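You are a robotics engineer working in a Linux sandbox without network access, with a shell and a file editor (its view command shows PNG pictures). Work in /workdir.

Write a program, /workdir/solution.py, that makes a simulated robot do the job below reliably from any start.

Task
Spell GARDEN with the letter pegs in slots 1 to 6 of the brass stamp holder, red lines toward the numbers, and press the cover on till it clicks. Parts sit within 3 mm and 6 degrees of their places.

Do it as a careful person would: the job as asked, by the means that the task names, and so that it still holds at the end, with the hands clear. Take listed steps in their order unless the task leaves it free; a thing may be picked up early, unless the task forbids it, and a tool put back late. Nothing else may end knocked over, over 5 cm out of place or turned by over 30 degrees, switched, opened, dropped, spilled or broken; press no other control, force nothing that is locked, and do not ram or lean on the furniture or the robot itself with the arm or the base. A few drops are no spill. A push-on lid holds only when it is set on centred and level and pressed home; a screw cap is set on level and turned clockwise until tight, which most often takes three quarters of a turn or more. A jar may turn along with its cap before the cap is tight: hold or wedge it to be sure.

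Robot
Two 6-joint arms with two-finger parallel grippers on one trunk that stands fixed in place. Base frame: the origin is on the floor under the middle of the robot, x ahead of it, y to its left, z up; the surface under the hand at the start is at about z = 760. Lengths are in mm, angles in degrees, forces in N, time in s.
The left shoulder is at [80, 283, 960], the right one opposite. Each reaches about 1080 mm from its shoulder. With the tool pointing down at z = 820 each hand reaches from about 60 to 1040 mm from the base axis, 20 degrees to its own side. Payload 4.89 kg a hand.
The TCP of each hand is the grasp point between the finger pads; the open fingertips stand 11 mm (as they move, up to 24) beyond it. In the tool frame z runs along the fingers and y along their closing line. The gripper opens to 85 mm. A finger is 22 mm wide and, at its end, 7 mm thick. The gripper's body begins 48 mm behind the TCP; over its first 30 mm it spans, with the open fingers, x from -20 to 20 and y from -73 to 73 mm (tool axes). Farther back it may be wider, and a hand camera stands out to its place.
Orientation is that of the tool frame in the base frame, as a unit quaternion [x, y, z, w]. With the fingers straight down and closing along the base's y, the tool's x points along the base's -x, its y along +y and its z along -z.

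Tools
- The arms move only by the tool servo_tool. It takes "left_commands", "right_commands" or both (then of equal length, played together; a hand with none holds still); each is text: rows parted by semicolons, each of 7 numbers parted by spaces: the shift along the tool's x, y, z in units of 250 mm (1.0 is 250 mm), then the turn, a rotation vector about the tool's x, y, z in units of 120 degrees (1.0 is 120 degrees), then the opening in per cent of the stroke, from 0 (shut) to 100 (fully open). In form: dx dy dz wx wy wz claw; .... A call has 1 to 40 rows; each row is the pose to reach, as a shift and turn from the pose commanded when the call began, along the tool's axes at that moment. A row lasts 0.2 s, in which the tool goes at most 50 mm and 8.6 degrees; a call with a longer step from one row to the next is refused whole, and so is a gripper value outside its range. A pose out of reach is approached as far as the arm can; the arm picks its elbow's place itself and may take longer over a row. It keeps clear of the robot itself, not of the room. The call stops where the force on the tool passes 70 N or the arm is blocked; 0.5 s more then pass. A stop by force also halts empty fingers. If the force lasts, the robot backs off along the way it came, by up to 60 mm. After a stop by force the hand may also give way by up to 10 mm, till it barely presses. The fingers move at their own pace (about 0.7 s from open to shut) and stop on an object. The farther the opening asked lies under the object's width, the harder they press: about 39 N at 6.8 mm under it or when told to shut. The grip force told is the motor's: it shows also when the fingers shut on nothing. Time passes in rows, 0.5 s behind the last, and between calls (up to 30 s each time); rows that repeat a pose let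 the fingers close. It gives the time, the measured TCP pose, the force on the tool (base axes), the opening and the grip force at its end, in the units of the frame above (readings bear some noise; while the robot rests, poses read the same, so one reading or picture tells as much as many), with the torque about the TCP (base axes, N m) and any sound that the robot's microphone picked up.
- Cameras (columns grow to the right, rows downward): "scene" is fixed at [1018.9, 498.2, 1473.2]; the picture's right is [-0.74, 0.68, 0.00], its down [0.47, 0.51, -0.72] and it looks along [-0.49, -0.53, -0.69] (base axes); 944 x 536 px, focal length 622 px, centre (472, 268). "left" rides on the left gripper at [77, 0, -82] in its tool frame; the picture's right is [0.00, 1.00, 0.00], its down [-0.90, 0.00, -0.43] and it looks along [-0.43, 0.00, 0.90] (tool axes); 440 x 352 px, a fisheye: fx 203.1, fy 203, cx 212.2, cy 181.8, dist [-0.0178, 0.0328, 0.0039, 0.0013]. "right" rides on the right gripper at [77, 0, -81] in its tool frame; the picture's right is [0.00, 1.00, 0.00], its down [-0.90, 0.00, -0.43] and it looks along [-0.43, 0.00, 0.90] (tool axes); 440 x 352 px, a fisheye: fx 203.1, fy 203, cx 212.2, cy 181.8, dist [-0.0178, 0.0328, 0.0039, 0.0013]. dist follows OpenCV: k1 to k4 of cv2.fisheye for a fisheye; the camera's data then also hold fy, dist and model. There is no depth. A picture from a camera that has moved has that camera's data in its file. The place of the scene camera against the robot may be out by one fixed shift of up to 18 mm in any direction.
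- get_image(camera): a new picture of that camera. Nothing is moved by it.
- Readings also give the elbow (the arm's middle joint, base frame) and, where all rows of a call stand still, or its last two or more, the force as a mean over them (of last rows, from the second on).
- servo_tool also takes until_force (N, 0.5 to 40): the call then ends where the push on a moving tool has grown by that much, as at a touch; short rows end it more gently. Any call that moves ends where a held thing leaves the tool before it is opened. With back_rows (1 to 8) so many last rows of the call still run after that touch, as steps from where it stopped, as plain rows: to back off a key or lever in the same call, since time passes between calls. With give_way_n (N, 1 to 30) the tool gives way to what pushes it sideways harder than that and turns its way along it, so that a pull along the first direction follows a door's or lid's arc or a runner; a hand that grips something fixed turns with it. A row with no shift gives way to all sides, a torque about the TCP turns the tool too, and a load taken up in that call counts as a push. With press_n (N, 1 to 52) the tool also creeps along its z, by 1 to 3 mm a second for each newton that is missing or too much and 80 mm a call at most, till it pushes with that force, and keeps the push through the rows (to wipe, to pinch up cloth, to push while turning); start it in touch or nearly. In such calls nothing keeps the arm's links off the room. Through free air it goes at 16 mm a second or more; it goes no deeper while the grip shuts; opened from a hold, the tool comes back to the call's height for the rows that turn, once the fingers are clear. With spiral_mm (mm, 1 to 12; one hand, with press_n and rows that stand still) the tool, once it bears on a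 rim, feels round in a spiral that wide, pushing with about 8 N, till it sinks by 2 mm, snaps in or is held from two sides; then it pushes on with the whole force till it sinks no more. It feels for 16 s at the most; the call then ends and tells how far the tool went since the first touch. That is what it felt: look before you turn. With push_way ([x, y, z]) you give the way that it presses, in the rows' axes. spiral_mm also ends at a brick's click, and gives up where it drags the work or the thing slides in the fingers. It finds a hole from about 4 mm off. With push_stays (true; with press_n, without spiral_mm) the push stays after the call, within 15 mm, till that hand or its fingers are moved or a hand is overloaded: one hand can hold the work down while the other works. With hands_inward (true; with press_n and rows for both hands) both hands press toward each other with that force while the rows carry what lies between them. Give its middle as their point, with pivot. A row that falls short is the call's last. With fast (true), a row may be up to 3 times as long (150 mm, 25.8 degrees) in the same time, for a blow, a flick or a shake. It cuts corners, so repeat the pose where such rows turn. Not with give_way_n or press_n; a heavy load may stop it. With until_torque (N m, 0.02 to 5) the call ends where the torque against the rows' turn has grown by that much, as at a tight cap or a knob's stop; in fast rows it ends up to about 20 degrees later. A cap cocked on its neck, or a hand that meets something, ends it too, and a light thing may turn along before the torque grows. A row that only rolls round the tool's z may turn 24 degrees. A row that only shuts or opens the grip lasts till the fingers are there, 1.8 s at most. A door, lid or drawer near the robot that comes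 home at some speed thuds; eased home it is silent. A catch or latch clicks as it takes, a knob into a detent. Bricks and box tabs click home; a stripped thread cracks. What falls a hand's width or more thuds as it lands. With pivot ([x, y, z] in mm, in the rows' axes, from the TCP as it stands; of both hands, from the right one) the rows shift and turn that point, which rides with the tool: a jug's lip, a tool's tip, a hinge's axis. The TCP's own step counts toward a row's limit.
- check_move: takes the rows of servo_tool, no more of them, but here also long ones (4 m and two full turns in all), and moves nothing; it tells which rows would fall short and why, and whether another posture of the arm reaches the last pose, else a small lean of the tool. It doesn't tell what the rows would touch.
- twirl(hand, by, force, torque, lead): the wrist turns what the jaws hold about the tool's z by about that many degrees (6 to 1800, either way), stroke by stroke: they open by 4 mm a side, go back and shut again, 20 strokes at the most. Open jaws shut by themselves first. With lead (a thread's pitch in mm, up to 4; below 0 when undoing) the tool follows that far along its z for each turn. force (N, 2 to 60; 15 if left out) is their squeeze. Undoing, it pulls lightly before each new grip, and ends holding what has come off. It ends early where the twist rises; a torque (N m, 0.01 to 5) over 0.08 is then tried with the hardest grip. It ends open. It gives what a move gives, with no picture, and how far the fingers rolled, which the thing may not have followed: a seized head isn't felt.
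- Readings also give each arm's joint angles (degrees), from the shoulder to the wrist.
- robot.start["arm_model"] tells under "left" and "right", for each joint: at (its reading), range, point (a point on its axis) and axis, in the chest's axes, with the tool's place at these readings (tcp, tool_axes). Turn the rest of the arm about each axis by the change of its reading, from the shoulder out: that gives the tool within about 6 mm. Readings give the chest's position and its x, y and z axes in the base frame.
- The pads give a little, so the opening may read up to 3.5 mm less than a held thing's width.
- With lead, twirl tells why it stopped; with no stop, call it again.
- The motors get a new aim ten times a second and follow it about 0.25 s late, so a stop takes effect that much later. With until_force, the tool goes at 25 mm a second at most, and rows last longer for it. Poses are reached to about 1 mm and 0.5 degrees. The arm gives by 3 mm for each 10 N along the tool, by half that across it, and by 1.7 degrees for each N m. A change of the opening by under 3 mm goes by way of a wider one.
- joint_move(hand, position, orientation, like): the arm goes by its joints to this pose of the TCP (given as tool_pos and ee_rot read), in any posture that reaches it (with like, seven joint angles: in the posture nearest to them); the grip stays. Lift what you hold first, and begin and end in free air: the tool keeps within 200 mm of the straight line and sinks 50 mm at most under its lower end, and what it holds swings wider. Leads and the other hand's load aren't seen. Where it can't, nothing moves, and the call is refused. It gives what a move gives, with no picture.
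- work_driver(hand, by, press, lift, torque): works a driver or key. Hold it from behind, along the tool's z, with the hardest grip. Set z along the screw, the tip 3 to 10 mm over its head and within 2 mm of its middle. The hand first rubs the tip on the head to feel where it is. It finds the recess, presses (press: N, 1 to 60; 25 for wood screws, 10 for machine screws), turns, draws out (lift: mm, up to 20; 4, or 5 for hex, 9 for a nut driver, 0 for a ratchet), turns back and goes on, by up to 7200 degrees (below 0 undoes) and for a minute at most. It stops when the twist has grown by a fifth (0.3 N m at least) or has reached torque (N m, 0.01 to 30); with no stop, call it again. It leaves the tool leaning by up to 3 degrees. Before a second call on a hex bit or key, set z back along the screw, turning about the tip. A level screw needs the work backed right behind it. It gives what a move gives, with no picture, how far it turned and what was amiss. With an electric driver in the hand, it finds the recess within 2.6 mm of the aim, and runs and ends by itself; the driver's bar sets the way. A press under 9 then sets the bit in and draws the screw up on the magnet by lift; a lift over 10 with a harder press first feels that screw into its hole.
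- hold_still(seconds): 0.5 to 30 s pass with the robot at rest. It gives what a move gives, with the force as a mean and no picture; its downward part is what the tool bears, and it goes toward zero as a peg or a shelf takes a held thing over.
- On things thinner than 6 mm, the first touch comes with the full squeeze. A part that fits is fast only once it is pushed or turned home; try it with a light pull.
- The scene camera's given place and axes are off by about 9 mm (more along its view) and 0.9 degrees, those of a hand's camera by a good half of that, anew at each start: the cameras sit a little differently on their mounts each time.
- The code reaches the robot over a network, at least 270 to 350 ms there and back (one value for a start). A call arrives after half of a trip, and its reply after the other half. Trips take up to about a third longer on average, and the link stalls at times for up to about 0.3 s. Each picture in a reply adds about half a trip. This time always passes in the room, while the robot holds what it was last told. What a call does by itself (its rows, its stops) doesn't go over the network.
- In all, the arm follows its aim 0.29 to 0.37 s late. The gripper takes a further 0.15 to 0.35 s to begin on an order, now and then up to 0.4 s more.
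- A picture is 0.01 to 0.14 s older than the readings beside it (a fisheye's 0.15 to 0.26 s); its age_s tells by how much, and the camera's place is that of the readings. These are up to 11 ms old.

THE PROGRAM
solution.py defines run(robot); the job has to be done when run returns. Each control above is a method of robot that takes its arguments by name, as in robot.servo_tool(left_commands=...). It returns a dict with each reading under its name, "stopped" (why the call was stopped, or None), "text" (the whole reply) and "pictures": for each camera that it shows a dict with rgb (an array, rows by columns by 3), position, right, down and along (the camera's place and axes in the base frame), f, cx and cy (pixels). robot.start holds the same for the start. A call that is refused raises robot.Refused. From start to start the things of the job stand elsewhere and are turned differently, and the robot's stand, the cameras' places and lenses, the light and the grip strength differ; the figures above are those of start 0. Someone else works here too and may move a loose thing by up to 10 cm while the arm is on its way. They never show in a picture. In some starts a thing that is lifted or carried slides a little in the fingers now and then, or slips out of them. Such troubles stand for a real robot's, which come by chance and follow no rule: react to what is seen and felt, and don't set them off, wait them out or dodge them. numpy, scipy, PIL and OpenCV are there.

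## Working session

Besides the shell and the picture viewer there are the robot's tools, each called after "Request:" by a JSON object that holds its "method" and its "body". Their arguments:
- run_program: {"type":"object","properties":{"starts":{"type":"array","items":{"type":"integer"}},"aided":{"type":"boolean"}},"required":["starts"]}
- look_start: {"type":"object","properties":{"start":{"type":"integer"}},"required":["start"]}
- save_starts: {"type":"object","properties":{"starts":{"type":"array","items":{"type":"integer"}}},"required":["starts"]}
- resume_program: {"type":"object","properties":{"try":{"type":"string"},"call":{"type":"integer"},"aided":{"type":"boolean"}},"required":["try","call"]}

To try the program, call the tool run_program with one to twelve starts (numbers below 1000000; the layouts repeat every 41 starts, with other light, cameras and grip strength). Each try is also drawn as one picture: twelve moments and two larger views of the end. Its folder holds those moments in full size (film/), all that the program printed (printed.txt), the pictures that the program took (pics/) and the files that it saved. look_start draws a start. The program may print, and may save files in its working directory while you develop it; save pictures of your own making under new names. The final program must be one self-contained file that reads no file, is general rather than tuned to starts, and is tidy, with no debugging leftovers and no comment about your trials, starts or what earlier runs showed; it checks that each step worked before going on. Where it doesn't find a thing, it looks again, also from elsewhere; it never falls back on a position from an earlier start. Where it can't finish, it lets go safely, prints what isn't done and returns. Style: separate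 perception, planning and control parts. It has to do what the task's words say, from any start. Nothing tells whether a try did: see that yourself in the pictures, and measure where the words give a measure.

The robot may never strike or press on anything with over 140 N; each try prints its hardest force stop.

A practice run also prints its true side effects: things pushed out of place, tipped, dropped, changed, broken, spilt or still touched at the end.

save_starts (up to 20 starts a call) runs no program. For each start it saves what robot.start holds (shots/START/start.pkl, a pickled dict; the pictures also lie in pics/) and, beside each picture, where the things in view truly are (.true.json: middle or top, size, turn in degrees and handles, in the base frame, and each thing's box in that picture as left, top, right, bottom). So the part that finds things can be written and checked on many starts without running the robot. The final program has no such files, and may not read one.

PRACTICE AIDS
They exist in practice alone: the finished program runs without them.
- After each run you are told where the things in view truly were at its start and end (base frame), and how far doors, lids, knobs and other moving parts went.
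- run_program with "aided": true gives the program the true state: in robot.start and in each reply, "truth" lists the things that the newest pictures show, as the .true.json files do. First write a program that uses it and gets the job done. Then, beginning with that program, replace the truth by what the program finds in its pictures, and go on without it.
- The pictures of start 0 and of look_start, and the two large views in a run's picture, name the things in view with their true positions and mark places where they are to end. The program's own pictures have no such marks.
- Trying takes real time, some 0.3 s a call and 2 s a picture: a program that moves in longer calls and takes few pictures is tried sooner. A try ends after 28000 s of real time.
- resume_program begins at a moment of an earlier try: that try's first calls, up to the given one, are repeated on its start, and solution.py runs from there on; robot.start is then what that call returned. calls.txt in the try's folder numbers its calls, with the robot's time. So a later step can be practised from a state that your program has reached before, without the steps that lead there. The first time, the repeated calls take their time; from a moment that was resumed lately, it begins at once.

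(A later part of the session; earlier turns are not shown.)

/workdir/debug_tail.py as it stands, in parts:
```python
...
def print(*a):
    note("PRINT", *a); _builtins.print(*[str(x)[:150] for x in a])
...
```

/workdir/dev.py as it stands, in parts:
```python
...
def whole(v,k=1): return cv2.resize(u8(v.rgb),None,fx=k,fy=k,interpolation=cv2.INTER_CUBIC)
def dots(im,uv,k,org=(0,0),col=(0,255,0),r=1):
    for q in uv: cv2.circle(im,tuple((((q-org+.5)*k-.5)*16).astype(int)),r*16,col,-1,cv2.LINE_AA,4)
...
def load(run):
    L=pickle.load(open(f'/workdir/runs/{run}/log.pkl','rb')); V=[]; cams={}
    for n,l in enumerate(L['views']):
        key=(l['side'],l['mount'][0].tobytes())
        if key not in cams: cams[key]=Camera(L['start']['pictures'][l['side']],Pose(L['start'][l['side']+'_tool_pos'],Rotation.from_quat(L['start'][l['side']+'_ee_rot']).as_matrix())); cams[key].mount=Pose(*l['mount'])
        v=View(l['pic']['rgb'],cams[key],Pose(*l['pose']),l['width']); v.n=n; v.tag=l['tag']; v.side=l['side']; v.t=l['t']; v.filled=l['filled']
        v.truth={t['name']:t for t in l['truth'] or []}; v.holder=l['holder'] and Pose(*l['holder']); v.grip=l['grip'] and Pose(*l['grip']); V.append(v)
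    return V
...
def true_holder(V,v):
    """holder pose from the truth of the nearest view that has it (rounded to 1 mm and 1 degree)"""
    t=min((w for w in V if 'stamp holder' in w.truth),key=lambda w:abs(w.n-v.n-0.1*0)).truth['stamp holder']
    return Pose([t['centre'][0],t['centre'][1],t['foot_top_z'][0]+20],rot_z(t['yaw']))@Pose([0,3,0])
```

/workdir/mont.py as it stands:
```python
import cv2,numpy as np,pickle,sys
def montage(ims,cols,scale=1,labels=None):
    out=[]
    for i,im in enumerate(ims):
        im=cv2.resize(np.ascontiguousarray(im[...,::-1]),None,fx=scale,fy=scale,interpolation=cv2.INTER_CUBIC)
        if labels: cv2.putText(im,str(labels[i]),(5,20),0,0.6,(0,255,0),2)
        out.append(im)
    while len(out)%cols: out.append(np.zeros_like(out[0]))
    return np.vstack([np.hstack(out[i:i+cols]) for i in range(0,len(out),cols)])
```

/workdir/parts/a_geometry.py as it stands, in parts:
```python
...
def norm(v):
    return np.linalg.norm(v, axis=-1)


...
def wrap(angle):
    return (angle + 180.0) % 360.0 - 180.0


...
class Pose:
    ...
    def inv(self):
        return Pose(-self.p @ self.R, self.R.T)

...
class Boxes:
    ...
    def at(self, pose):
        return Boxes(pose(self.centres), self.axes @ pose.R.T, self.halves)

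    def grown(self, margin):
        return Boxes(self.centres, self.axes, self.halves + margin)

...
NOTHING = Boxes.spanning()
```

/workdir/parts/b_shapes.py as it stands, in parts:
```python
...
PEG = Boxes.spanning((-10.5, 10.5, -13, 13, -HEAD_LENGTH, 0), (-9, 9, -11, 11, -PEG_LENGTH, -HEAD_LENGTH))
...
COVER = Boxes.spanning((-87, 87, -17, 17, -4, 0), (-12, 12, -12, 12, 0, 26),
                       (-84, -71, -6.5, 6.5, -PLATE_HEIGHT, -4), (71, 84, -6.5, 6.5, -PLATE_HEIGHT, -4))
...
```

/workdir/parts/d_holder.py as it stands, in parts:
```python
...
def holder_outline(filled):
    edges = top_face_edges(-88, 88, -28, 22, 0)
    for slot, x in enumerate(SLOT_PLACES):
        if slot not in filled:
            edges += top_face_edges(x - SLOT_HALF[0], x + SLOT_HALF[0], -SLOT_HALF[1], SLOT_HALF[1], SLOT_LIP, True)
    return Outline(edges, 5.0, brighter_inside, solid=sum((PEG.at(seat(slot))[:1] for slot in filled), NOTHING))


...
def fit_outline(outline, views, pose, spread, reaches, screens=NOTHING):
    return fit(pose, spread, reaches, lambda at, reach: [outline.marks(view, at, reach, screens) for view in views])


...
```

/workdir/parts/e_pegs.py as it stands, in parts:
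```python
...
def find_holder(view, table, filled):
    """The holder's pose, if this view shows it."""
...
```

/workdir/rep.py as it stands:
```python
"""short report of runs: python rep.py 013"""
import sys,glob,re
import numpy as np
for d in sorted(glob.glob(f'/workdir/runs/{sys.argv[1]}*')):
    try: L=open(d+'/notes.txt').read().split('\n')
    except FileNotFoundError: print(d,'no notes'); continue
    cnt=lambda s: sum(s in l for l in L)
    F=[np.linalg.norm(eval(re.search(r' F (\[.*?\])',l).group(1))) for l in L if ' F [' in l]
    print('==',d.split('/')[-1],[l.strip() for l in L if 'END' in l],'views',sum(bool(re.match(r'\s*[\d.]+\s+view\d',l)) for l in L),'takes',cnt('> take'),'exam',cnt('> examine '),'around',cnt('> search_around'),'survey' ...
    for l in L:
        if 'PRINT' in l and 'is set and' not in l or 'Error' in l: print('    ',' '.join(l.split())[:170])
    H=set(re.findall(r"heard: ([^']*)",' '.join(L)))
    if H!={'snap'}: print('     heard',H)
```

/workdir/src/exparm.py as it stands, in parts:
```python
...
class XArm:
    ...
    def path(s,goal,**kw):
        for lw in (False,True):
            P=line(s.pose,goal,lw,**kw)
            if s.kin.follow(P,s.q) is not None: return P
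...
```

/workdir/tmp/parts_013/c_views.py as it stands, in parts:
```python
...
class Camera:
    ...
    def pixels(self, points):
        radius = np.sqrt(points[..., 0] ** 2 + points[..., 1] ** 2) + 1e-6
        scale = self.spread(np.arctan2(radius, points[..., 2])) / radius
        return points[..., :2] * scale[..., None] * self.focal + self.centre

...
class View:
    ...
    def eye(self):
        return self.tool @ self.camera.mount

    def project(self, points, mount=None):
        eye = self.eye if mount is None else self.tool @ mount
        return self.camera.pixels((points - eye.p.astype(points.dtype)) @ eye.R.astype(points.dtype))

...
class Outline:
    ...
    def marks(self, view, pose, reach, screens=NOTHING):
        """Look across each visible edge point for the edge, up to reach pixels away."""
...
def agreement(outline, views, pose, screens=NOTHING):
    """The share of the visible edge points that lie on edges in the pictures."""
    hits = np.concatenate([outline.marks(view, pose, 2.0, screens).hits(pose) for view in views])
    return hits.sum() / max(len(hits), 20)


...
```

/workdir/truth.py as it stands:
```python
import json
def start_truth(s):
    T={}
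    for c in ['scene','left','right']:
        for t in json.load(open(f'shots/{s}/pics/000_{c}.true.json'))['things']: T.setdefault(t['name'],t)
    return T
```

```bash
cd /workdir && python rep.py 014; for s in 9 11; do echo == $s; grep -E "FAULT|PRINT|TRUE|< find_pegs|   Peg\(|> (set_letter|restore|examine|survey|proofread)|< candidate|< find_holder|track_holder None" runs/014_start$s/notes.txt | awk '$1>90' | grep -v -E "TRUE.*(80[1-5]|8[23][0-9])\.0\] " | sed -E 's/ +/ /g' | cut -c1-150 | head -70; done
```

```text
== 014_start11 ['917.9  END real 709 cpu 33'] views 110 takes 20 exam 10 around 5 survey 0 spiral 0 maxF 13
     164.5 PRINT set_letter: the left hand lost what it held (on purpose)
     193.4 PRINT set_letter: the left hand lost what it held (on purpose)
     291.8 PRINT set_letter: the right hand lost what it held (on purpose)
     479.5 PRINT set_letter: the left arm has no way to [641. 47. 875.]
     543.8 PRINT set_letter: the left hand lost what it held (on purpose)
     680.1 PRINT set_letter: the right hand lost what it held (on purpose)
     772.9 PRINT proofread: the holder is not where it was
== 014_start9 ['817.6  END real 631 cpu 32'] views 94 takes 17 exam 5 around 4 survey 0 spiral 0 maxF 3
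     130.6 PRINT set_letter: the left hand lost what it held (on purpose)
     211.3 PRINT set_letter: the left hand lost what it held (on purpose)
     339.6 PRINT set_letter: the right hand lost what it held (on purpose)
     520.2 PRINT set_letter: the right arm has no way to [615. 144. 875.]
     590.1 PRINT set_letter: the left hand lost what it held (on purpose)
     701.8 PRINT set_letter: the right arm has no way to [681. 148. 870.]
== 9
 98.5 < find_pegs [Peg(B mid [ 559.09 -105.65 786.73] yaw 94.4 z[0. 0. 1.] like 0.97 ev 1.34)
 Peg(A mid [546.6 429.47 788.06] yaw -17.4 z[0. 0. 1.] like 0.98 ev 1.52)
 Peg(S mid [686.69 360.71 786.7 ] yaw 161.7 z[0. 0. 1.] like 0.97 ev 1.24)
 Peg(R mid [515.02 -40.61 786.32] yaw 98.9 z[0. 0. 1.] like 0.98 ev 1.37)
 Peg(E mid [648.85 444.92 788.77] yaw -121.2 z[0. 0. 1.] like 0.96 ev 0.76)
 Peg(N mid [669.88 -21.49 786.22] yaw 109.0 z[0. 0. 1.] like 0.98 ev 1.28)
 Peg(T mid [632.58 408.25 787.6 ] yaw -20.6 z[0. 0. 1.] like 0.97 ev 0.73)
 Peg(G mid [607.15 326.36 787.87] yaw 77.4 z[0. 0. 1.] like 0.97 ev 1.16)
 Peg(D mid [621.96 362.59 787.41] yaw -0.7 z[0. 0. 1.] like 0.97 ev 0.98)
 Peg(None mid [628.72 146.65 776.75] yaw -176.1 z[-0.83 -0.12 0.55] like 0.79 ev 0.85)
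 Peg(None mid [674.33 158.1 781.17] yaw 91.4 z[-0.99 -0. 0.13] like 0.48 ev 0.67)] cpu 4.4
 98.5 > set_letter [0]
 98.5 < candidate Peg(G mid [607.15 326.36 787.87] yaw 77.4 z[0. 0. 1.] like 0.97 ev 1.16) cpu 0.0
 128.9 FAULT: letting go at [578.5 130.9 872.3]
 130.6 TRUE letter g peg [578.0, 131.0, 779.0] yaw 13.0 tilt 0 [761.0, 798.0]
 130.6 PRINT set_letter: the left hand lost what it held (on purpose)
 143.2 < find_holder <[629.43 142.35 780.24] yaw 13.0 z[0. 0. 1.]> cpu 0.2
 143.2 < find_pegs [Peg(G mid [578.03 131.2 779.72] yaw 13.7 z[0. 0. 1.] like 0.97 ev 1.96)
 Peg(None mid [622.44 142.09 771.27] yaw 121.1 z[-0.97 -0.24 0.05] like 0.64 ev 0.82)
 Peg(None mid [644.8 145.55 770.69] yaw 107.3 z[-0.95 -0.3 -0.05] like 0.28 ev 0.76)] cpu 1.8
 143.2 > set_letter [0]
 143.2 < candidate Peg(G mid [578.03 131.2 779.72] yaw 13.7 z[0. 0. 1.] like 0.97 ev 1.96) cpu 0.0
 159.2 TRUE letter g peg [578.0, 131.0, 780.0] yaw 13.0 tilt 1 [761.0, 798.0]
 171.1 TRUE letter g peg [578.0, 131.0, 780.0] yaw 13.0 tilt 1 [761.0, 798.0]
 172.8 TRUE letter g peg [578.0, 131.0, 779.0] yaw 13.0 tilt 0 [761.0, 798.0]
 174.7 > set_letter [1]
 174.7 < candidate Peg(A mid [546.6 429.47 788.06] yaw -17.4 z[0. 0. 1.] like 0.98 ev 1.52) cpu 0.0
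 199.2 TRUE letter a peg [570.0, 321.0, 852.0] yaw -143.0 tilt 0 [833.0, 870.0]
 204.5 TRUE letter a peg [594.0, 164.0, 851.0] yaw 46.0 tilt 0 [833.0, 870.0]
 209.6 FAULT: letting go at [599.8 135.7 870.2]
 211.3 TRUE letter a peg [624.0, 148.0, 790.0] yaw 76.0 tilt 90 [780.0, 801.0]
 211.3 PRINT set_letter: the left hand lost what it held (on purpose)
 223.9 < find_holder <[630.36 142.24 780.24] yaw 12.9 z[0. 0. 1.]> cpu 0.2
 223.9 < find_pegs [Peg(None mid [624.73 148.5 790.24] yaw -84.4 z[ 0.37 0.93 -0.02] like 0.00 ev 1.20)
 Peg(None mid [665.61 158.63 780.23] yaw 56.3 z[ 0.72 -0.32 0.62] like 0.78 ev 0.64)] cpu 1.4
 223.9 > set_letter [1]
 223.9 > examine [Peg(None mid [624.73 148.5 790.24] yaw -84.4 z[ 0.37 0.93 -0.02] like 0.00 ev 1.20)]
 243.3 < find_pegs [Peg(A mid [624.33 148.34 790.58] yaw 123.3 z[0.37 0.93 0.02] like 0.92 ev 1.36)] cpu 0.5
 243.3 < candidate Peg(A mid [624.33 148.34 790.58] yaw 123.3 z[0.37 0.93 0.02] like 0.92 ev 1.36) cpu 0.6
 255.7 TRUE letter a peg [625.0, 148.0, 791.0] yaw -11.0 tilt 90 [780.0, 801.0]
 260.9 TRUE letter a peg [614.0, 79.0, 860.0] yaw -165.0 tilt 53 [836.0, 885.0]
 269.6 TRUE letter a peg [601.0, 41.0, 779.0] yaw -143.0 tilt 2 [760.0, 798.0]
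 271.3 TRUE letter a peg [601.0, 41.0, 778.0] yaw -143.0 tilt 0 [760.0, 797.0]
 274.2 < candidate Peg(A mid [600.07 40.48 779.41] yaw -141.6 z[0.01 0. 1. ] like 0.00 ev 0.00) cpu 0.0
 289.6 TRUE letter a peg [600.0, 92.0, 851.0] yaw 103.0 tilt 1 [832.0, 870.0]
 301.9 TRUE letter a peg [600.0, 136.0, 779.0] yaw 13.0 tilt 0 [761.0, 798.0]
 305.4 > set_letter [2]
 305.4 < candidate Peg(R mid [515.02 -40.61 786.32] yaw 98.9 z[0. 0. 1.] like 0.98 ev 1.37) cpu 0.0
 323.8 TRUE letter r peg [516.0, -40.0, 787.0] yaw 100.0 tilt 0 [768.0, 805.0]
 329.0 TRUE letter r peg [564.0, 43.0, 850.0] yaw -136.0 tilt 0 [832.0, 869.0]
 337.9 FAULT: letting go at [621.5 146.3 861.7]
 339.6 TRUE letter r peg [664.0, 37.0, 770.0] yaw -178.0 tilt 90 [760.0, 781.0]
 339.6 PRINT set_letter: the right hand lost what it held (on purpose)
 357.1 < find_holder <[630.68 142.69 780.24] yaw 12.8 z[0. 0. 1.]> cpu 0.2
 357.1 < find_pegs [Peg(None mid [664.37 35.88 769.09] yaw -89.1 z[-1. -0.01 -0. ] like 0.90 ev 1.33)
 Peg(None mid [646.35 147.59 769.84] yaw -10.6 z[-0.95 -0.24 0.21] like -0.11 ev 0.76)
 Peg(None mid [668. 152.48 772.89] yaw -27.3 z[-0.97 -0.22 0.1 ] like 0.61 ev 0.83)] cpu 1.9
 357.1 > set_letter [2]
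 357.1 > examine [Peg(None mid [646.35 147.59 769.84] yaw -10.6 z[-0.95 -0.24 0.21] like -0.11 ev 0.76)]
 373.3 < find_pegs [] cpu 0.7
 373.3 > examine [Peg(None mid [664.37 35.88 769.09] yaw -89.1 z[-1. -0.01 -0. ] like 0.90 ev 1.33)]
 390.3 < find_pegs [Peg(N mid [670.21 -21.24 786.95] yaw 108.7 z[0. 0. 1.] like 0.99 ev 1.53)
 Peg(None mid [663.37 36.47 770.69] yaw -93.2 z[-1. -0.03 0. ] like 0.93 ev 1.64)] cpu 0.5
 390.3 < candidate Peg(None mid [663.37 36.47 770.69] yaw -93.2 z[-1. -0.03 0. ] like 0.93 ev 1.64) cpu 1.6
 403.8 TRUE letter r peg [664.0, 36.0, 771.0] yaw -93.0 tilt 90 [760.0, 781.0]
 409.0 TRUE letter r peg [605.0, 40.0, 857.0] yaw -149.0 tilt 8 [836.0, 877.0]
 416.1 TRUE letter r peg [602.0, 41.0, 779.0] yaw -148.0 tilt 1 [760.0, 797.0]
 418.2 TRUE letter r peg [602.0, 41.0, 778.0] yaw -148.0 tilt 0 [760.0, 797.0]
 420.9 > examine [Peg(None mid [601.11 40.14 778.99] yaw -148.0 z[-0. -0. 1.] like 0.00 ev 0.00)]
 438.4 < find_pegs [Peg(R mid [601.89 40.67 778.97] yaw -147.7 z[0. 0. 1.] like 0.99 ev 2.27)] cpu 0.3
== 11
 90.9 < find_pegs [Peg(S mid [688.4 266.3 786.05] yaw 176.4 z[0. 0. 1.] like 0.90 ev 0.79)
 Peg(A mid [723.72 181.71 786.17] yaw -138.6 z[0. 0. 1.] like 0.93 ev 1.00)
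 Peg(B mid [ 550.13 -196.29 787.28] yaw 81.7 z[0. 0. 1.] like 0.96 ev 1.25)
 Peg(R mid [ 593.23 -296.11 786.5 ] yaw -61.9 z[0. 0. 1.] like 0.98 ev 1.80)
 Peg(N mid [ 610.2 -167.41 787.49] yaw -20.1 z[0. 0. 1.] like 0.95 ev 0.76)
 Peg(None mid [655.64 221.14 787.06] yaw 40.7 z[0. 0. 1.] like 0.89 ev 0.75)
 Peg(T mid [625.5 302.16 786.81] yaw -8.2 z[0. 0. 1.] like 0.89 ev 0.43)
 Peg(None mid [519.4 234.78 779.07] yaw 9.2 z[-0.22 -0.06 0.97] like 0.79 ev 0.74)
 Peg(None mid [631.47 52.36 779.2 ] yaw -133.8 z[-0.57 0.5 0.66] like 0.12 ev 0.62)
 Peg(None mid [661.01 22.17 769.81] yaw 175.8 z[ 0.56 -0.82 0.12] like 0.73 ev 0.68)] cpu 5.9
 90.9 > set_letter [0]
 90.9 > examine [Peg(None mid [631.47 52.36 779.2 ] yaw -133.8 z[-0.57 0.5 0.66] like 0.12 ev 0.62)]
 119.3 < find_pegs [] cpu 0.1
 119.3 > examine [Peg(None mid [519.4 234.78 779.07] yaw 9.2 z[-0.22 -0.06 0.97] like 0.79 ev 0.74)]
 133.0 < find_pegs [Peg(G mid [515.21 234.97 778.88] yaw 12.6 z[0. 0. 1.] like 0.98 ev 2.00)
 Peg(E mid [540.75 171.36 787.07] yaw 159.4 z[0. 0. 1.] like 0.99 ev 1.79)] cpu 0.5
 133.0 < candidate Peg(G mid [515.21 234.97 778.88] yaw 12.6 z[0. 0. 1.] like 0.98 ev 2.00) cpu 0.9
 148.3 TRUE letter g peg [515.0, 234.0, 779.0] yaw 13.0 tilt 0 [760.0, 797.0]
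 153.6 TRUE letter g peg [553.0, 172.0, 850.0] yaw 129.0 tilt 0 [832.0, 869.0]
 158.8 TRUE letter g peg [610.0, 78.0, 850.0] yaw -57.0 tilt 0 [832.0, 869.0]
 162.9 FAULT: letting go at [612.8 74.3 872. ]
 164.5 TRUE letter g peg [613.0, 74.0, 779.0] yaw -49.0 tilt 0 [761.0, 798.0]
 164.5 PRINT set_letter: the left hand lost what it held (on purpose)
 174.7 < find_holder <[648.56 32.3 780.06] yaw -48.4 z[0. 0. 1.]> cpu 0.2
 174.7 < find_pegs [Peg(G mid [613.58 73.56 779.43] yaw -48.4 z[0. 0. 1.] like 0.97 ev 1.83)
 Peg(E mid [538.8 169.84 787.09] yaw 160.5 z[0. 0. 1.] like 0.98 ev 1.56)
 Peg(A mid [722.34 183.99 786.18] yaw -140.3 z[0. 0. 1.] like 0.97 ev 1.16)
 Peg(D mid [654.04 222.29 786.59] yaw 42.2 z[0. 0. 1.] like 0.96 ev 1.19)] cpu 1.0
 174.7 > set_letter [0]
 174.7 < candidate Peg(G mid [613.58 73.56 779.43] yaw -48.4 z[0. 0. 1.] like 0.97 ev 1.83) cpu 0.0
 174.7 > set_letter [1]
 174.7 < candidate Peg(A mid [722.34 183.99 786.18] yaw -140.3 z[0. 0. 1.] like 0.97 ev 1.16) cpu 0.0
 184.5 TRUE letter a peg [722.0, 184.0, 787.0] yaw -140.0 tilt 1 [768.0, 805.0]
 191.8 TRUE letter a peg [626.0, 58.0, 840.0] yaw -49.0 tilt 0 [822.0, 859.0]
 191.8 FAULT: letting go at [626.1 57.7 872.5]
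 193.4 TRUE letter a peg [633.0, 52.0, 789.0] yaw -49.0 tilt 60 [770.0, 807.0]
 193.4 PRINT set_letter: the left hand lost what it held (on purpose)
 203.2 < find_holder <[648.16 32.46 780.06] yaw -48.2 z[0. 0. 1.]> cpu 0.2
 203.2 < find_pegs [Peg(E mid [538.67 169.75 787.43] yaw 158.2 z[0. 0. 1.] like 0.97 ev 1.45)
 Peg(None mid [632.77 51.3 787.76] yaw -49.5 z[ 0.58 -0.66 0.48] like 0.80 ev 0.70)] cpu 0.6
 203.2 > set_letter [1]
 203.2 > examine [Peg(None mid [632.77 51.3 787.76] yaw -49.5 z[ 0.58 -0.66 0.48] like 0.80 ev 0.70)]
 213.8 < find_pegs [Peg(A mid [633.02 51.86 788.63] yaw -45.7 z[ 0.56 -0.64 0.52] like 0.99 ev 1.46)] cpu 0.5
 213.8 < candidate Peg(A mid [633.02 51.86 788.63] yaw -45.7 z[ 0.56 -0.64 0.52] like 0.99 ev 1.46) cpu 0.6
 223.8 TRUE letter g peg [613.0, 74.0, 779.0] yaw -49.0 tilt 1 [761.0, 798.0]
 228.9 TRUE letter g peg [613.0, 74.0, 779.0] yaw -49.0 tilt 0 [761.0, 798.0]
 228.9 TRUE letter a peg [607.0, -19.0, 856.0] yaw -131.0 tilt 21 [833.0, 879.0]
 236.4 TRUE letter a peg [600.0, -39.0, 779.0] yaw -140.0 tilt 2 [760.0, 798.0]
 238.3 TRUE letter a peg [601.0, -39.0, 778.0] yaw -139.0 tilt 0 [760.0, 797.0]
 241.1 < candidate Peg(A mid [600.26 -39.09 778.61] yaw -138.1 z[-0. 0. 1.] like 0.00 ev 0.00) cpu 0.0
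 260.9 TRUE letter a peg [627.0, 57.0, 840.0] yaw -48.0 tilt 0 [821.0, 858.0]
 269.5 TRUE letter a peg [628.0, 57.0, 779.0] yaw -49.0 tilt 0 [761.0, 798.0]
 273.2 > set_letter [2]
 273.2 < candidate Peg(R mid [ 593.23 -296.11 786.5 ] yaw -61.9 z[0. 0. 1.] like 0.98 ev 1.80) cpu 0.0
 283.4 TRUE letter r peg [595.0, -296.0, 787.0] yaw -63.0 tilt 0 [768.0, 805.0]
 287.9 TRUE letter r peg [644.0, 39.0, 840.0] yaw -50.0 tilt 0 [821.0, 859.0]
 290.0 FAULT: letting go at [649.2 41.2 861.1]
 291.8 TRUE letter r peg [549.0, 23.0, 770.0] yaw 157.0 tilt 85 [758.0, 783.0]
 291.8 PRINT set_letter: the right hand lost what it held (on purpose)
 296.9 TRUE letter r peg [550.0, 23.0, 770.0] yaw 157.0 tilt 90 [760.0, 781.0]
 306.2 < find_holder <[648.13 31.84 780.06] yaw -48.3 z[0. 0. 1.]> cpu 0.2
 306.2 < find_pegs [Peg(None mid [552.19 21.82 769.46] yaw 53.7 z[ 0.93 -0.38 0.02] like 0.00 ev 1.13)] cpu 0.2
 306.2 > set_letter [2]
 306.2 > examine [Peg(None mid [552.19 21.82 769.46] yaw 53.7 z[ 0.93 -0.38 0.02] like 0.00 ev 1.13)]
 326.4 < find_pegs [Peg(None mid [550.15 22.73 770.89] yaw -7.9 z[ 0.93 -0.37 -0.03] like 0.94 ev 1.58)] cpu 0.3
 326.4 < candidate Peg(None mid [550.15 22.73 770.89] yaw -7.9 z[ 0.93 -0.37 -0.03] like 0.94 ev 1.58) cpu 0.4
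 341.3 TRUE letter r peg [550.0, 24.0, 771.0] yaw 170.0 tilt 90 [760.0, 781.0]
 350.4 TRUE letter r peg [596.0, -39.0, 771.0] yaw -81.0 tilt 90 [760.0, 781.0]
 352.6 TRUE letter r peg [597.0, -39.0, 770.0] yaw 158.0 tilt 90 [760.0, 781.0]
 354.8 > examine [Peg(None mid [598.15 -39.15 768.83] yaw 169.1 z[ 0.93 -0.37 0.01] like 0.00 ev 0.00)]
```

```bash
cd /workdir && awk '$1>735 && $1<800' runs/014_start11/notes.txt | sed -E 's/ +/ /g' | cut -c1-190; grep -n "restore" -A3 runs/014_start*/notes.txt | sed -E 's/ +/ /g'| cut -c1-150 | head -30; grep -h "TRUE letter [tsb]" runs/014*/notes.txt
```

```text
 737.5 > candidate [N]
 737.5 < candidate Peg(N mid [599.54 -59.48 778.72] yaw -64.6 z[0. 0. 1.] like 0.00 ev 0.00) cpu 0.0
 737.5 > pick_peg [Peg(N mid [599.54 -59.48 778.72] yaw -64.6 z[0. 0. 1.] like 0.00 ev 0.00)
 742.0 view92 right set_letter/fetch/pick_peg [599. -61.3 843.7]
 742.0 < confirm_peg Peg(N mid [599.73 -59.49 778.56] yaw -64.0 z[0. 0. 1.] like 0.99 ev 1.93) cpu 0.1
 742.0 > take [right <[600.61 -61.28 810.06] yaw -64.0 z[ 0. 0. -1.]>]
 745.7 . right 11 {'until_force': 4} [601.7 -61.4 809.5] err [ 1.09 -0.12 -0.56] F [-0.2, 0.4, 0.0] M [0.02, -0.05, 0.0] w 38.0 0.0 []
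 747.5 TRUE letter n peg [601.0, -59.0, 779.0] yaw -64.0 tilt 0 [760.0, 797.0]
 747.5 . right 1 {} [601.8 -61.4 809.6] err [ 0.65 -0.06 -0.18] F [-0.2, -0.3, 1.1] M [0.02, 0.02, -0.04] w 26.1 34.5 []
 747.5 < pick_peg right cpu 0.2
 747.5 > insert [right 5]
 747.5 > fit_in [right <[55.6 0. 18. ] yaw 0.0 z[0. 0. 1.]> 19.00]
 751.3 TRUE letter n peg [686.0, -12.0, 838.0] yaw -49.0 tilt 1 [819.0, 856.0]
 751.3 view93 right _faulty_fit_in/fit_in/sight_peg [687.9 -13.5 868.9]
 751.3 < find_held_peg <[686.04 -11.49 856.43] yaw -48.7 z[ 0. -0. 1.]> cpu 0.0
 751.3 < track_holder <[646.26 30.04 780.06] yaw -46.5 z[0. 0. 1.]> cpu 0.0
 754.7 TRUE letter n peg [684.0, -10.0, 803.0] yaw -47.0 tilt 1 [784.0, 821.0]
 754.7 . right 10 {'until_force': 4} [686.2 -12. 833.8] err [-0.21 0.21 0.26] F [0.8, -0.1, -0.3] M [0.0, 0.03, 0.01] w 26.1 34.5 []
 754.7 view94 right _faulty_fit_in/fit_in/sight_peg [686.2 -12. 833.8]
 754.7 < find_held_peg <[684.26 -10.1 821.34] yaw -46.6 z[ 0. -0. 1.]> cpu 0.0
 754.7 < track_holder <[645.81 29.51 780.06] yaw -46.2 z[0. 0. 1.]> cpu 0.0
 758.1 TRUE letter n peg [685.0, -10.0, 791.0] yaw -47.0 tilt 1 [772.0, 810.0]
 758.1 . right 13 {'until_force': 8} [686.3 -11.4 822.2] err [ 0.06 1.05 15.68] F [-0.1, 0.7, -3.9] M [0.05, -0.03, -0.16] w 26.1 34.6 ['stopped in row 11 (right hand): the force on the tool
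 760.3 TRUE letter n peg [685.0, -9.0, 779.0] yaw -49.0 tilt 0 [761.0, 798.0]
 760.3 . right 1 {} [686.5 -11.3 822.4] err [0.26 1.15 0.2 ] F [-0.5, 0.7, 0.2] M [-0.05, 0.0, 0.01] w 34.3 0.0 []
 761.8 > check_seated [right 5]
 761.8 view95 right set_letter/insert/check_seated [686.2 -11.6 849.4]
 761.8 < track_holder None cpu 0.0
 761.8 > proofread []
 768.7 . right 1 {} [681. 59. 843.6] err [-0.25 1.07 3.21] F [0.5, -0.6, 0.1] M [-0.03, 0.04, 0.02] w 85.0 0.0 []
 768.7 view96 right persist/proofread/look [681. 59. 843.6]
 768.7 < track_holder None cpu 0.0
 768.7 > find_holder [right]
 772.9 view97 right find_holder/overviews/look [646.4 24.6 921.2]
 772.9 < letters_seated {0: np.float64(0.4551309228328288), 1: np.float64(0.21280603534133655), 2: np.float64(0.30103837896666524), 3: np.float64(0.34586946297301197), 4: np.float64(0.306085
 772.9 < letters_seated {0: np.float64(0.9765405681011916), 1: np.float64(0.985190293607199), 2: np.float64(0.9812366907064678), 3: np.float64(0.976913523087482), 4: np.float64(0.96313346720
 772.9 < find_holder <[648.76 32.24 780.06] yaw -48.9 z[0. 0. 1.]> cpu 0.2
 772.9 PRINT proofread: the holder is not where it was
 772.9 > proofread []
 777.0 view98 right persist/proofread/look [685.2 59.5 841. ]
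 777.0 < track_holder <[648.89 32.45 780.06] yaw -49.1 z[0. 0. 1.]> cpu 0.0
 777.0 < letters_seated {0: np.float64(0.9801200932860984), 1: np.float64(0.9830530275962726), 2: np.float64(0.990662677261989), 3: np.float64(0.9907719462202418), 4: np.float64(0.9907135184
 777.0 > set_cover []
 777.0 > examine_cover []
 784.0 . right 1 {} [ 663.9 -326.9 863.8] err [0.18 1.28 2.07] F [0.2, 0.3, 0.1] M [0.02, -0.02, -0.02] w 85.0 0.1 []
 784.0 view99 right set_cover/examine_cover/look [ 663.9 -326.9 863.8]
 788.2 view100 right set_cover/examine_cover/look [ 639.1 -307.1 881.8]
 792.2 view101 right set_cover/examine_cover/look [ 675.2 -290.1 862. ]
 792.2 > pick_cover [Pickup(right w24 open 36 cost 2.1 <[ 0. 0. 31.13] yaw 90.0 z[ 0. 0. -1.]>)]
 796.8 view102 right persist/set_cover/pick_cover [ 651.9 -305.6 843.3]
 796.8 > take [right <[ 652.53 -304.93 817.81] yaw 171.6 z[ 0.01 0.04 -1. ]>]
runs/014_start11/notes.txt:554: 818.8 > restore [S]
runs/014_start11/notes.txt:555: 818.8 > restore [B]
runs/014_start11/notes.txt:556: 818.8 > restore [T]
runs/014_start11/notes.txt-557- 818.8 > candidate [T]
runs/014_start11/notes.txt-558- 818.8 < candidate Peg(T mid [653.48 301.3 777.51] yaw 54.0 z[0.95 0.31 0.06] like 0.93 ev 0.81) cpu 0.0
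runs/014_start11/notes.txt-559- 818.8 < regrip [Pickup(left w26 open 33 cost 4.8 <[-20.79 0. -21. ] yaw 0.0 z[0.87 0. 0.5 ]>) _] cpu 0.2
--
runs/014_start11/notes.txt:562: 827.3 view105 left restore/fetch/pick_peg [619.8 285.6 846.5]
runs/014_start11/notes.txt-563- 827.3 < confirm_peg Peg(T mid [653.05 302.2 778.35] yaw 102.8 z[0.95 0.32 0.01] like 0.93 ev 0.66) cpu 0.0
runs/014_start11/notes.txt-564- 827.3 > take [left <[651.01 299.93 799.07] yaw -163.6 z[ 0.46 0.22 -0.86]>]
runs/014_start11/notes.txt-565- 832.4 . left 18 {'until_force': 4} [650.5 301.3 799.6] err [-0.51 1.37 0.53] F [-0.7, 0.4, -0.3] M [-0.03, -0.03, 0.0]
--
runs/014_start11/notes.txt:584: 863.5 view108 left restore/fetch/pick_peg [642.7 251.3 847.1]
runs/014_start11/notes.txt-585- 863.5 < confirm_peg Peg(T mid [598.32 240.52 778.25] yaw 60.8 z[0.96 0.29 0.04] like 0.93 ev 0.92) cpu 0.0
runs/014_start11/notes.txt-586- 863.5 > take [left <[618.26 245.75 799.92] yaw 18.4 z[-0.45 -0.1 -0.89]>]
runs/014_start11/notes.txt-587- 868.2 . left 16 {'until_force': 4} [618.4 246.1 799.4] err [ 0.14 0.35 -0.52] F [-0.3, -0.1, 0.3] M [0.0, -0.01, -0.01
--
runs/014_start11/notes.txt:602: 897.5 view109 left restore/fetch/pick_peg [600.3 220.1 844.8]
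runs/014_start11/notes.txt-603- 897.5 < confirm_peg Peg(T mid [599.43 218.92 786.56] yaw 48.0 z[0. 0. 1.] like 0.98 ev 0.86) cpu 0.1
runs/014_start11/notes.txt-604- 897.5 > take [left <[599.43 218.92 818.34] yaw -42.0 z[ 0. 0. -1.]>]
runs/014_start11/notes.txt-605- 900.9 . left 9 {'until_force': 4} [599.9 219. 818.8] err [0.47 0.08 0.46] F [0.0, 0.4, -0.1] M [-0.05, 0.01, 0.02] w 3
--
runs/014_start9/notes.txt:514: 812.4 > restore [B]
runs/014_start9/notes.txt:515: 812.4 > restore [S]
runs/014_start9/notes.txt:516: 812.4 > restore [T]
runs/014_start9/notes.txt-517- 817.6 PRINT GARDEN is set and the cover has clicked on.
runs/014_start9/notes.txt-518- 817.6 END real 631 cpu 32
 543.8        TRUE letter t peg [653.0, 301.0, 778.0] yaw 20.0 tilt 90 [768.0, 789.0]
 543.8        TRUE letter s peg [688.0, 267.0, 786.0] yaw 177.0 tilt 0 [768.0, 805.0]
 834.0         TRUE letter t peg [653.0, 304.0, 779.0] yaw 104.0 tilt 90 [768.0, 789.0]
 837.7        TRUE letter t peg [599.0, 241.0, 835.0] yaw -150.0 tilt 105 [819.0, 851.0]
 841.4        TRUE letter t peg [600.0, 241.0, 784.0] yaw -150.0 tilt 105 [768.0, 800.0]
 843.1        TRUE letter t peg [598.0, 241.0, 778.0] yaw 17.0 tilt 90 [768.0, 789.0]
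 869.7         TRUE letter t peg [598.0, 240.0, 779.0] yaw 55.0 tilt 90 [768.0, 789.0]
 874.9        TRUE letter t peg [600.0, 219.0, 858.0] yaw 46.0 tilt 3 [839.0, 878.0]
 876.6        TRUE letter t peg [600.0, 220.0, 837.0] yaw 46.0 tilt 3 [818.0, 856.0]
 880.4        TRUE letter t peg [600.0, 220.0, 787.0] yaw 46.0 tilt 3 [768.0, 806.0]
 882.4        TRUE letter t peg [600.0, 219.0, 786.0] yaw 47.0 tilt 0 [768.0, 805.0]
 906.9        TRUE letter t peg [625.0, 302.0, 837.0] yaw -8.0 tilt 0 [819.0, 856.0]
 910.6        TRUE letter t peg [625.0, 302.0, 787.0] yaw -8.0 tilt 0 [768.0, 805.0]
 590.1        TRUE letter t peg [634.0, 407.0, 786.0] yaw -21.0 tilt 0 [768.0, 805.0]
```

```bash
cd /workdir && python t23.py 014 2>&1 | cut -c1-200
```

```text
[3, 3, 0, 0, 0, 2]
   ('check_seated', False) 7 mean [-0.16  0.12 -0.12] sd [0.22 0.37 0.11] max [0.6  0.94 0.31] min agr [0.81 0.85 0.88] margin [0.08 0.14]
   ('check_seated', True) 3 mean [ 0.   -0.55  0.05] sd [0.4  0.36 0.43] max [0.5  1.02 0.67] min agr [0.81 0.94 1.  ] margin [0.29 0.3 ]
   ('proof', True) 1 mean [ 0.22 -0.06 -0.22] sd [0. 0. 0.] max [0.22 0.06 0.22] min agr [1.] margin [0.29]
   ('sight_cover', True) 2 mean [ 0.26  0.09 -0.18] sd [0.04 0.07 0.19] max [0.3  0.16 0.36] min agr [1. 1.] margin [0.27 0.4 ]
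   ('sight_peg', False) 26 mean [ 0.03 -0.03 -0.02] sd [0.24 0.45 0.33] max [0.41 0.77 0.78] min agr [0.81 0.83 0.83] margin [0.02 0.04]
   ('sight_peg', True) 6 mean [ 0.07 -0.21 -0.22] sd [0.25 0.17 0.1 ] max [0.44 0.45 0.41] min agr [0.86 0.87 0.95] margin [0.27 0.28]
[1.5, 1.5, 0, 0, 0, 0.3]
   ('check_seated', False) 7 mean [-0.16  0.12 -0.11] sd [0.22 0.37 0.1 ] max [0.6  0.93 0.28] min agr [0.83 0.85 0.88] margin [0.08 0.14]
   ('check_seated', True) 3 mean [-0.   -0.51  0.06] sd [0.39 0.4  0.37] max [0.48 1.05 0.59] min agr [0.82 0.94 1.  ] margin [0.27 0.27]
   ('proof', True) 1 mean [ 0.22 -0.07 -0.19] sd [0. 0. 0.] max [0.22 0.07 0.19] min agr [1.] margin [0.29]
   ('sight_cover', True) 2 mean [ 0.27  0.09 -0.16] sd [0.05 0.07 0.17] max [0.32 0.16 0.34] min agr [1. 1.] margin [0.29 0.4 ]
   ('sight_peg', False) 26 mean [ 0.03 -0.03 -0.03] sd [0.24 0.42 0.28] max [0.41 0.74 0.75] min agr [0.81 0.83 0.83] margin [0.03 0.04]
   ('sight_peg', True) 6 mean [ 0.06 -0.21 -0.15] sd [0.25 0.18 0.05] max [0.43 0.43 0.23] min agr [0.86 0.87 0.93] margin [0.25 0.26]
[1, 1, 0, 0, 0, 0.1]
   ('check_seated', False) 7 mean [-0.16  0.09 -0.07] sd [0.22 0.35 0.06] max [0.6  0.88 0.17] min agr [0.82 0.85 0.88] margin [0.08 0.14]
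   ('check_seated', True) 3 mean [-0.   -0.44  0.04] sd [0.37 0.52 0.16] max [0.46 1.17 0.27] min agr [0.82 0.92 0.98] margin [0.25 0.31]
   ('proof', True) 1 mean [ 0.21 -0.11 -0.11] sd [0. 0. 0.] max [0.21 0.11 0.11] min agr [1.] margin [0.29]
   ('sight_cover', True) 2 mean [ 0.28  0.1  -0.09] sd [0.06 0.08 0.1 ] max [0.34 0.18 0.19] min agr [1. 1.] margin [0.29 0.4 ]
   ('sight_peg', False) 26 mean [ 0.03 -0.05 -0.02] sd [0.23 0.33 0.16] max [0.41 0.61 0.51] min agr [0.81 0.83 0.83] margin [0.03 0.04]
   ('sight_peg', True) 6 mean [ 0.06 -0.17 -0.06] sd [0.25 0.19 0.03] max [0.43 0.4  0.09] min agr [0.86 0.87 0.93] margin [0.25 0.26]
```

```bash
cd /workdir && grep -E "< (find|track)_holder|TRUE stamp" runs/014_start11/notes.txt | awk '$1>440' | sed -E 's/ +/ /g' | cut -c1-100; cat > t25.py <<'E'
from dev import *
runs=[r.split('/')[-1] for p in sys.argv[1:] for r in sorted(glob.glob(f'runs/{p}*')) if os.path.exists(r+'/log.pkl')]
for run in runs:
    V=load(run); print(run)
    for v in V:
        if ('search_around' in v.tag or 'find_holder' in v.tag) and v.n>17 and 'stamp holder' in v.truth:
            h=find_holder(v,760,v.filled); t=true_holder(V,v)
            print('  ',v.n,v.filled,'dist %.0f'%norm((v.eye.p-t.p)[:2]),None if h is None else ((t.inv()@h).p,'%.1f'%wrap(h.yaw-t.yaw),'%.2f'%agreement(holder_outline(v.filled),[v],h)))
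E
python t25.py 014
```

```text
 441.9 < track_holder <[648.81 32.18 780.06] yaw -49.1 z[0. 0. 1.]> cpu 0.0
 449.7 < track_holder <[648.88 32.41 780.06] yaw -49.2 z[0. 0. 1.]> cpu 0.0
 479.5 < track_holder <[648.44 31.69 780.06] yaw -48.6 z[0. 0. 1.]> cpu 0.0
 511.2 < track_holder <[648.71 32.21 780.06] yaw -49.1 z[0. 0. 1.]> cpu 0.0
 514.7 < track_holder <[648.54 32.11 780.06] yaw -49.2 z[0. 0. 1.]> cpu 0.0
 522.5 < track_holder <[648.98 32.24 780.06] yaw -49.2 z[0. 0. 1.]> cpu 0.0
 551.1 < find_holder <[651.92 34.83 780.06] yaw -48.4 z[0. 0. 1.]> cpu 0.2
 641.2 < track_holder <[648.35 31.77 780.06] yaw -48.6 z[0. 0. 1.]> cpu 0.0
 644.7 < track_holder <[648.23 31.68 780.06] yaw -48.7 z[0. 0. 1.]> cpu 0.0
 652.3 < track_holder <[647.73 31.64 780.06] yaw -48.5 z[0. 0. 1.]> cpu 0.0
 675.0 < track_holder <[646.14 30.26 780.06] yaw -46.6 z[0. 0. 1.]> cpu 0.0
 691.8 < find_holder <[648.59 31.38 780.06] yaw -49.1 z[0. 0. 1.]> cpu 0.2
 751.3 < track_holder <[646.26 30.04 780.06] yaw -46.5 z[0. 0. 1.]> cpu 0.0
 754.7 < track_holder <[645.81 29.51 780.06] yaw -46.2 z[0. 0. 1.]> cpu 0.0
 761.8 < track_holder None cpu 0.0
 768.7 < track_holder None cpu 0.0
 772.9 < find_holder <[648.76 32.24 780.06] yaw -48.9 z[0. 0. 1.]> cpu 0.2
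 777.0 < track_holder <[648.89 32.45 780.06] yaw -49.1 z[0. 0. 1.]> cpu 0.0
 805.8 < track_holder <[648.93 32.63 780.06] yaw -48.9 z[0. 0. 1.]> cpu 0.0
 809.3 < track_holder <[648.57 32.61 780.06] yaw -48.8 z[0. 0. 1.]> cpu 0.0
014_start11
   29 () dist 121 (array([-0.71, -0.31,  0.  ]), '0.6', '0.88')
   30 () dist 35 (array([1.02, 0.2 , 0.  ]), '0.6', '0.91')
   31 () dist 154 (array([-0.28,  1.84,  0.  ]), '0.8', '0.88')
   34 (0,) dist 113 (array([-1.1, -0.5,  0. ]), '0.8', '0.78')
   35 (0,) dist 27 (array([ 1.15, -0.17,  0.  ]), '0.6', '0.83')
   36 (0,) dist 134 (array([-0.1,  1.3,  0. ]), '0.7', '0.84')
   46 (0, 1) dist 101 (array([-0.65, -0.94,  0.  ]), '0.7', '0.99')
   47 (0, 1) dist 39 (array([ 1.1 , -0.51,  0.  ]), '0.6', '0.98')
   48 (0, 1) dist 106 (array([0.03, 0.91, 0.  ]), '0.8', '0.97')
   69 (0, 1, 2, 3) dist 233 (array([-0.42,  3.89,  0.  ]), '0.6', '0.93')
   70 (0, 1, 2, 3) dist 277 None
   71 (0, 1, 2, 3) dist 347 None
   85 (0, 1, 2, 3, 4) dist 120 (array([-0.  , -0.89,  0.  ]), '-0.1', '0.93')
   86 (0, 1, 2, 3, 4) dist 75 (array([-0.01,  0.16,  0.  ]), '-0.2', '0.98')
   87 (0, 1, 2, 3, 4) dist 62 (array([-0.16, -0.03,  0.  ]), '-0.0', '0.93')
   97 (0, 1, 2, 3, 4, 5) dist 78 (array([ 0.22, -0.86,  0.  ]), '0.1', '0.88')
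014_start9
   23 () dist 156 (array([-1.97, -0.14,  0.  ]), '0.0', '0.72')
   24 () dist 20 (array([-0.04,  0.12,  0.  ]), '-0.0', '0.94')
   25 () dist 146 (array([0.1 , 0.55, 0.  ]), '-0.0', '0.85')
   32 (0,) dist 134 (array([-1.09, -0.45,  0.  ]), '-0.1', '0.74')
   33 (0,) dist 9 (array([0.37, 0.32, 0.  ]), '-0.1', '0.84')
   34 (0,) dist 128 (array([0.05, 0.88, 0.  ]), '-0.2', '0.79')
   45 (0, 1) dist 113 (array([-0.68, -0.08,  0.  ]), '-0.2', '0.88')
   46 (0, 1) dist 27 (array([0.31, 0.48, 0.  ]), '-0.1', '1.00')
   47 (0, 1) dist 113 (array([0.37, 0.6 , 0.  ]), '-0.1', '0.97')
   70 (0, 1, 2, 3) dist 224 (array([1.48, 1.62, 0.  ]), '-0.4', '1.00')
   71 (0, 1, 2, 3) dist 275 None
   72 (0, 1, 2, 3) dist 339 None
```

```bash
cd /workdir && cat > t26.py <<'E'
from dev import *
run=sys.argv[1]; V=load(run); ims=[]
for n in map(int,sys.argv[2:]):
    v=V[n]; ref=true_holder(V,v); scr=(COVER if 'cover' in v.tag else PEG).at(v.tool@v.grip.inv()).grown(1) if v.grip else NOTHING
    o=holder_outline(v.filled)
    for start in (v.holder,ref):
        pose=fit_outline(o,[v],start,[1.5,1.5,0,0,0,.4],(5,3,2,2),scr); print(n,v.filled,'start',(ref.inv()@start).p,'%.1f'%wrap(start.yaw-ref.yaw),'->',(ref.inv()@pose).p,'%.1f'%wrap(pose.yaw-ref.yaw),agreement(o,[v],pose,scr),agreement(o,[v],start,scr))
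    im=whole(v,2.2); m=o.marks(v,v.holder,5,scr); dots(im,v.project(v.holder(m.points)),2.2,col=(0,255,0)); dots(im,m.pixels[m.weight>0],2.2,col=(255,0,255)); ims.append(im)
montage(ims,2)
E
python t26.py 014_start11 93 94; cat mont.py
```

```text
93 (0, 1, 2, 3, 4) start [-0.   -0.89  0.06] -0.1 -> [-0.52 -3.53  0.06] 2.5 0.7857142857142857 0.9310344827586207
93 (0, 1, 2, 3, 4) start [0. 0. 0.] 0.0 -> [-0.43 -0.14  0.  ] -0.3 0.9298245614035088 0.9298245614035088
94 (0, 1, 2, 3, 4) start [-0.52 -3.53  0.06] 2.5 -> [-0.41 -4.22  0.06] 2.8 0.7837837837837838 0.7142857142857143
94 (0, 1, 2, 3, 4) start [0. 0. 0.] 0.0 -> [-0.25 -0.2   0.  ] -0.2 1.0 0.9259259259259259
import cv2,numpy as np,pickle,sys
def montage(ims,cols,scale=1,labels=None):
    out=[]
    for i,im in enumerate(ims):
        im=cv2.resize(np.ascontiguousarray(im[...,::-1]),None,fx=scale,fy=scale,interpolation=cv2.INTER_CUBIC)
        if labels: cv2.putText(im,str(labels[i]),(5,20),0,0.6,(0,255,0),2)
        out.append(im)
    while len(out)%cols: out.append(np.zeros_like(out[0]))
    return np.vstack([np.hstack(out[i:i+cols]) for i in range(0,len(out),cols)])
```

View /workdir/tmp/a.png

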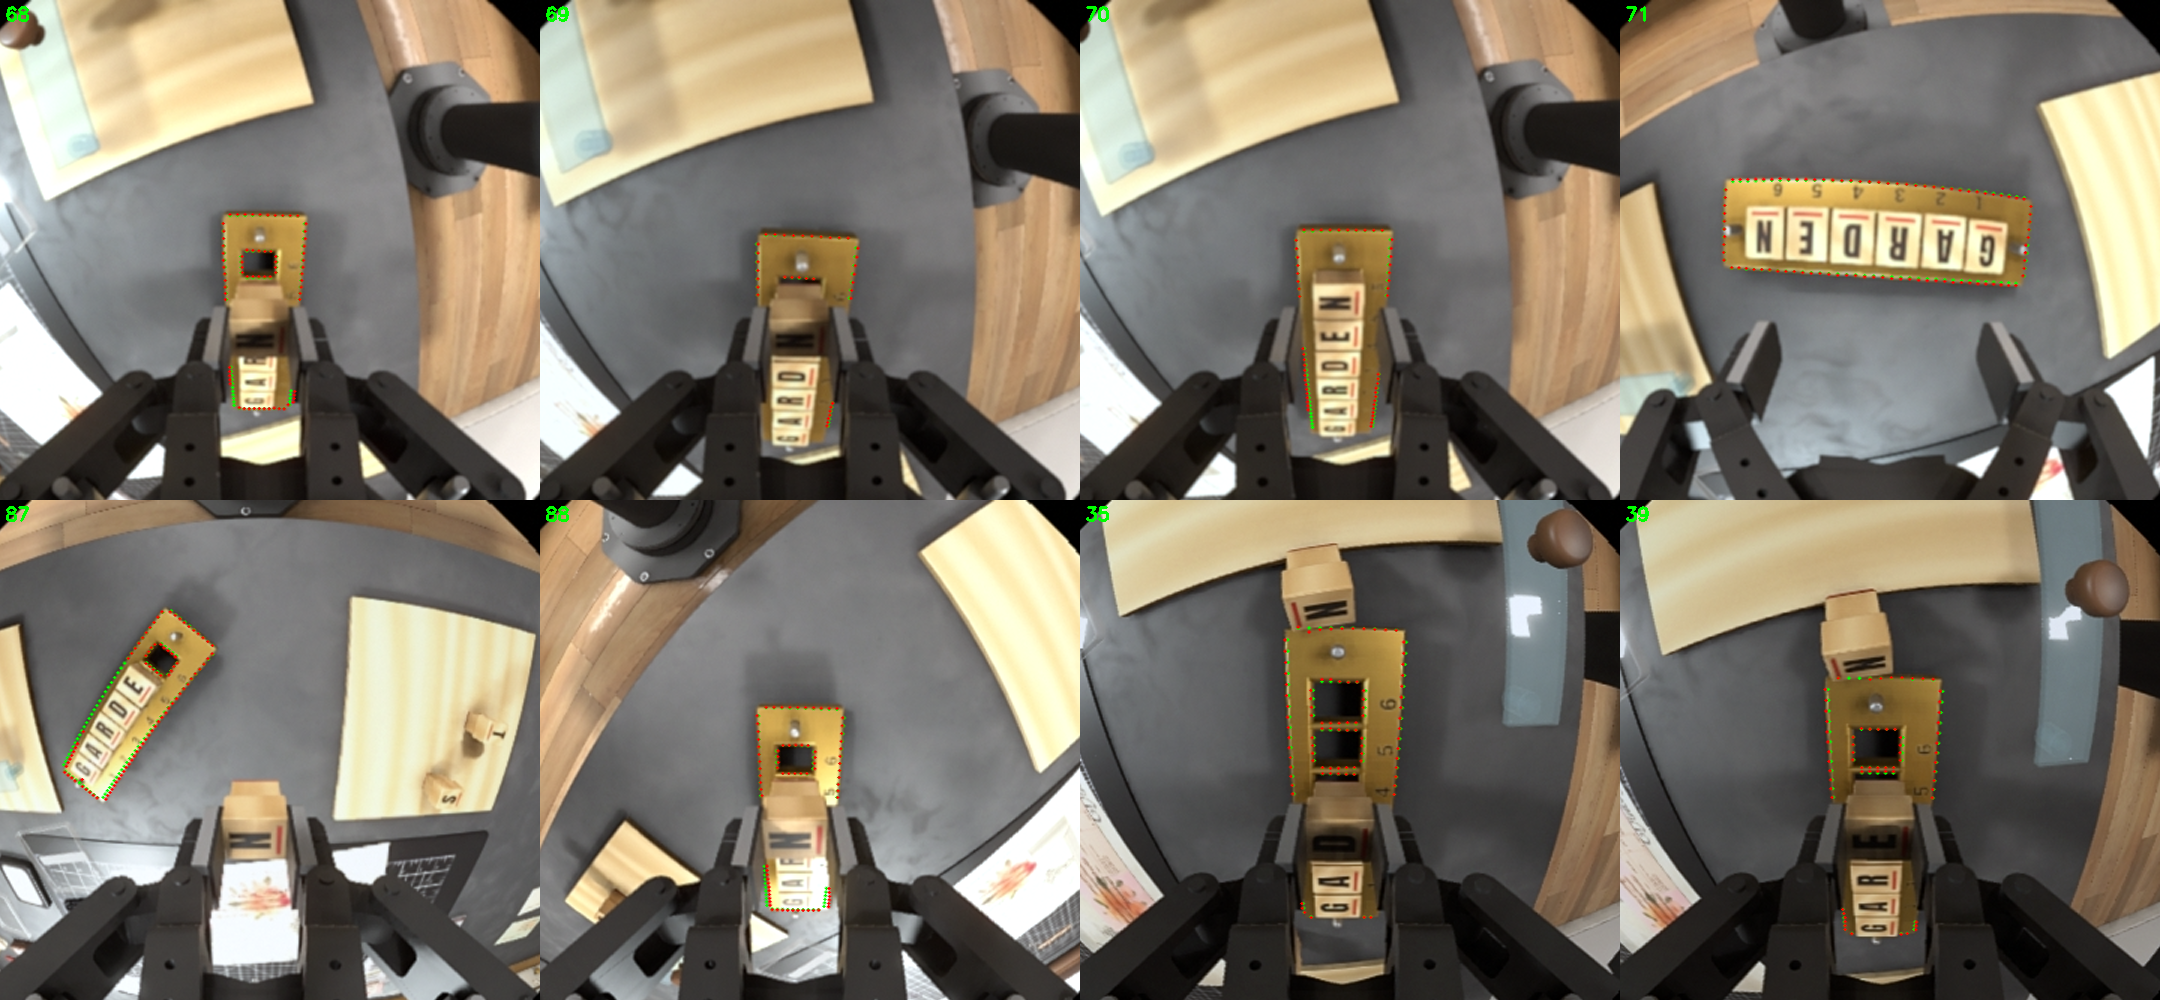

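```bash
cd /workdir && sed -i 's/^montage(ims,2)/show(ims,2)/' t26.py && cat >> dev.py <<'E'
def show(ims,cols,labels=None): cv2.imwrite('/workdir/tmp/a.png',montage(ims,cols,labels=labels))
E
sed -i 's/im=whole(v,2.2)/im=whole(v,3)/; s/,2\.2,col/,3,col/g; s/ims.append(im)/ims.append(im[300:900,350:950])/' t26.py; python t26.py 014_start11 93 94 >/dev/null
```

```text
(no output)
```

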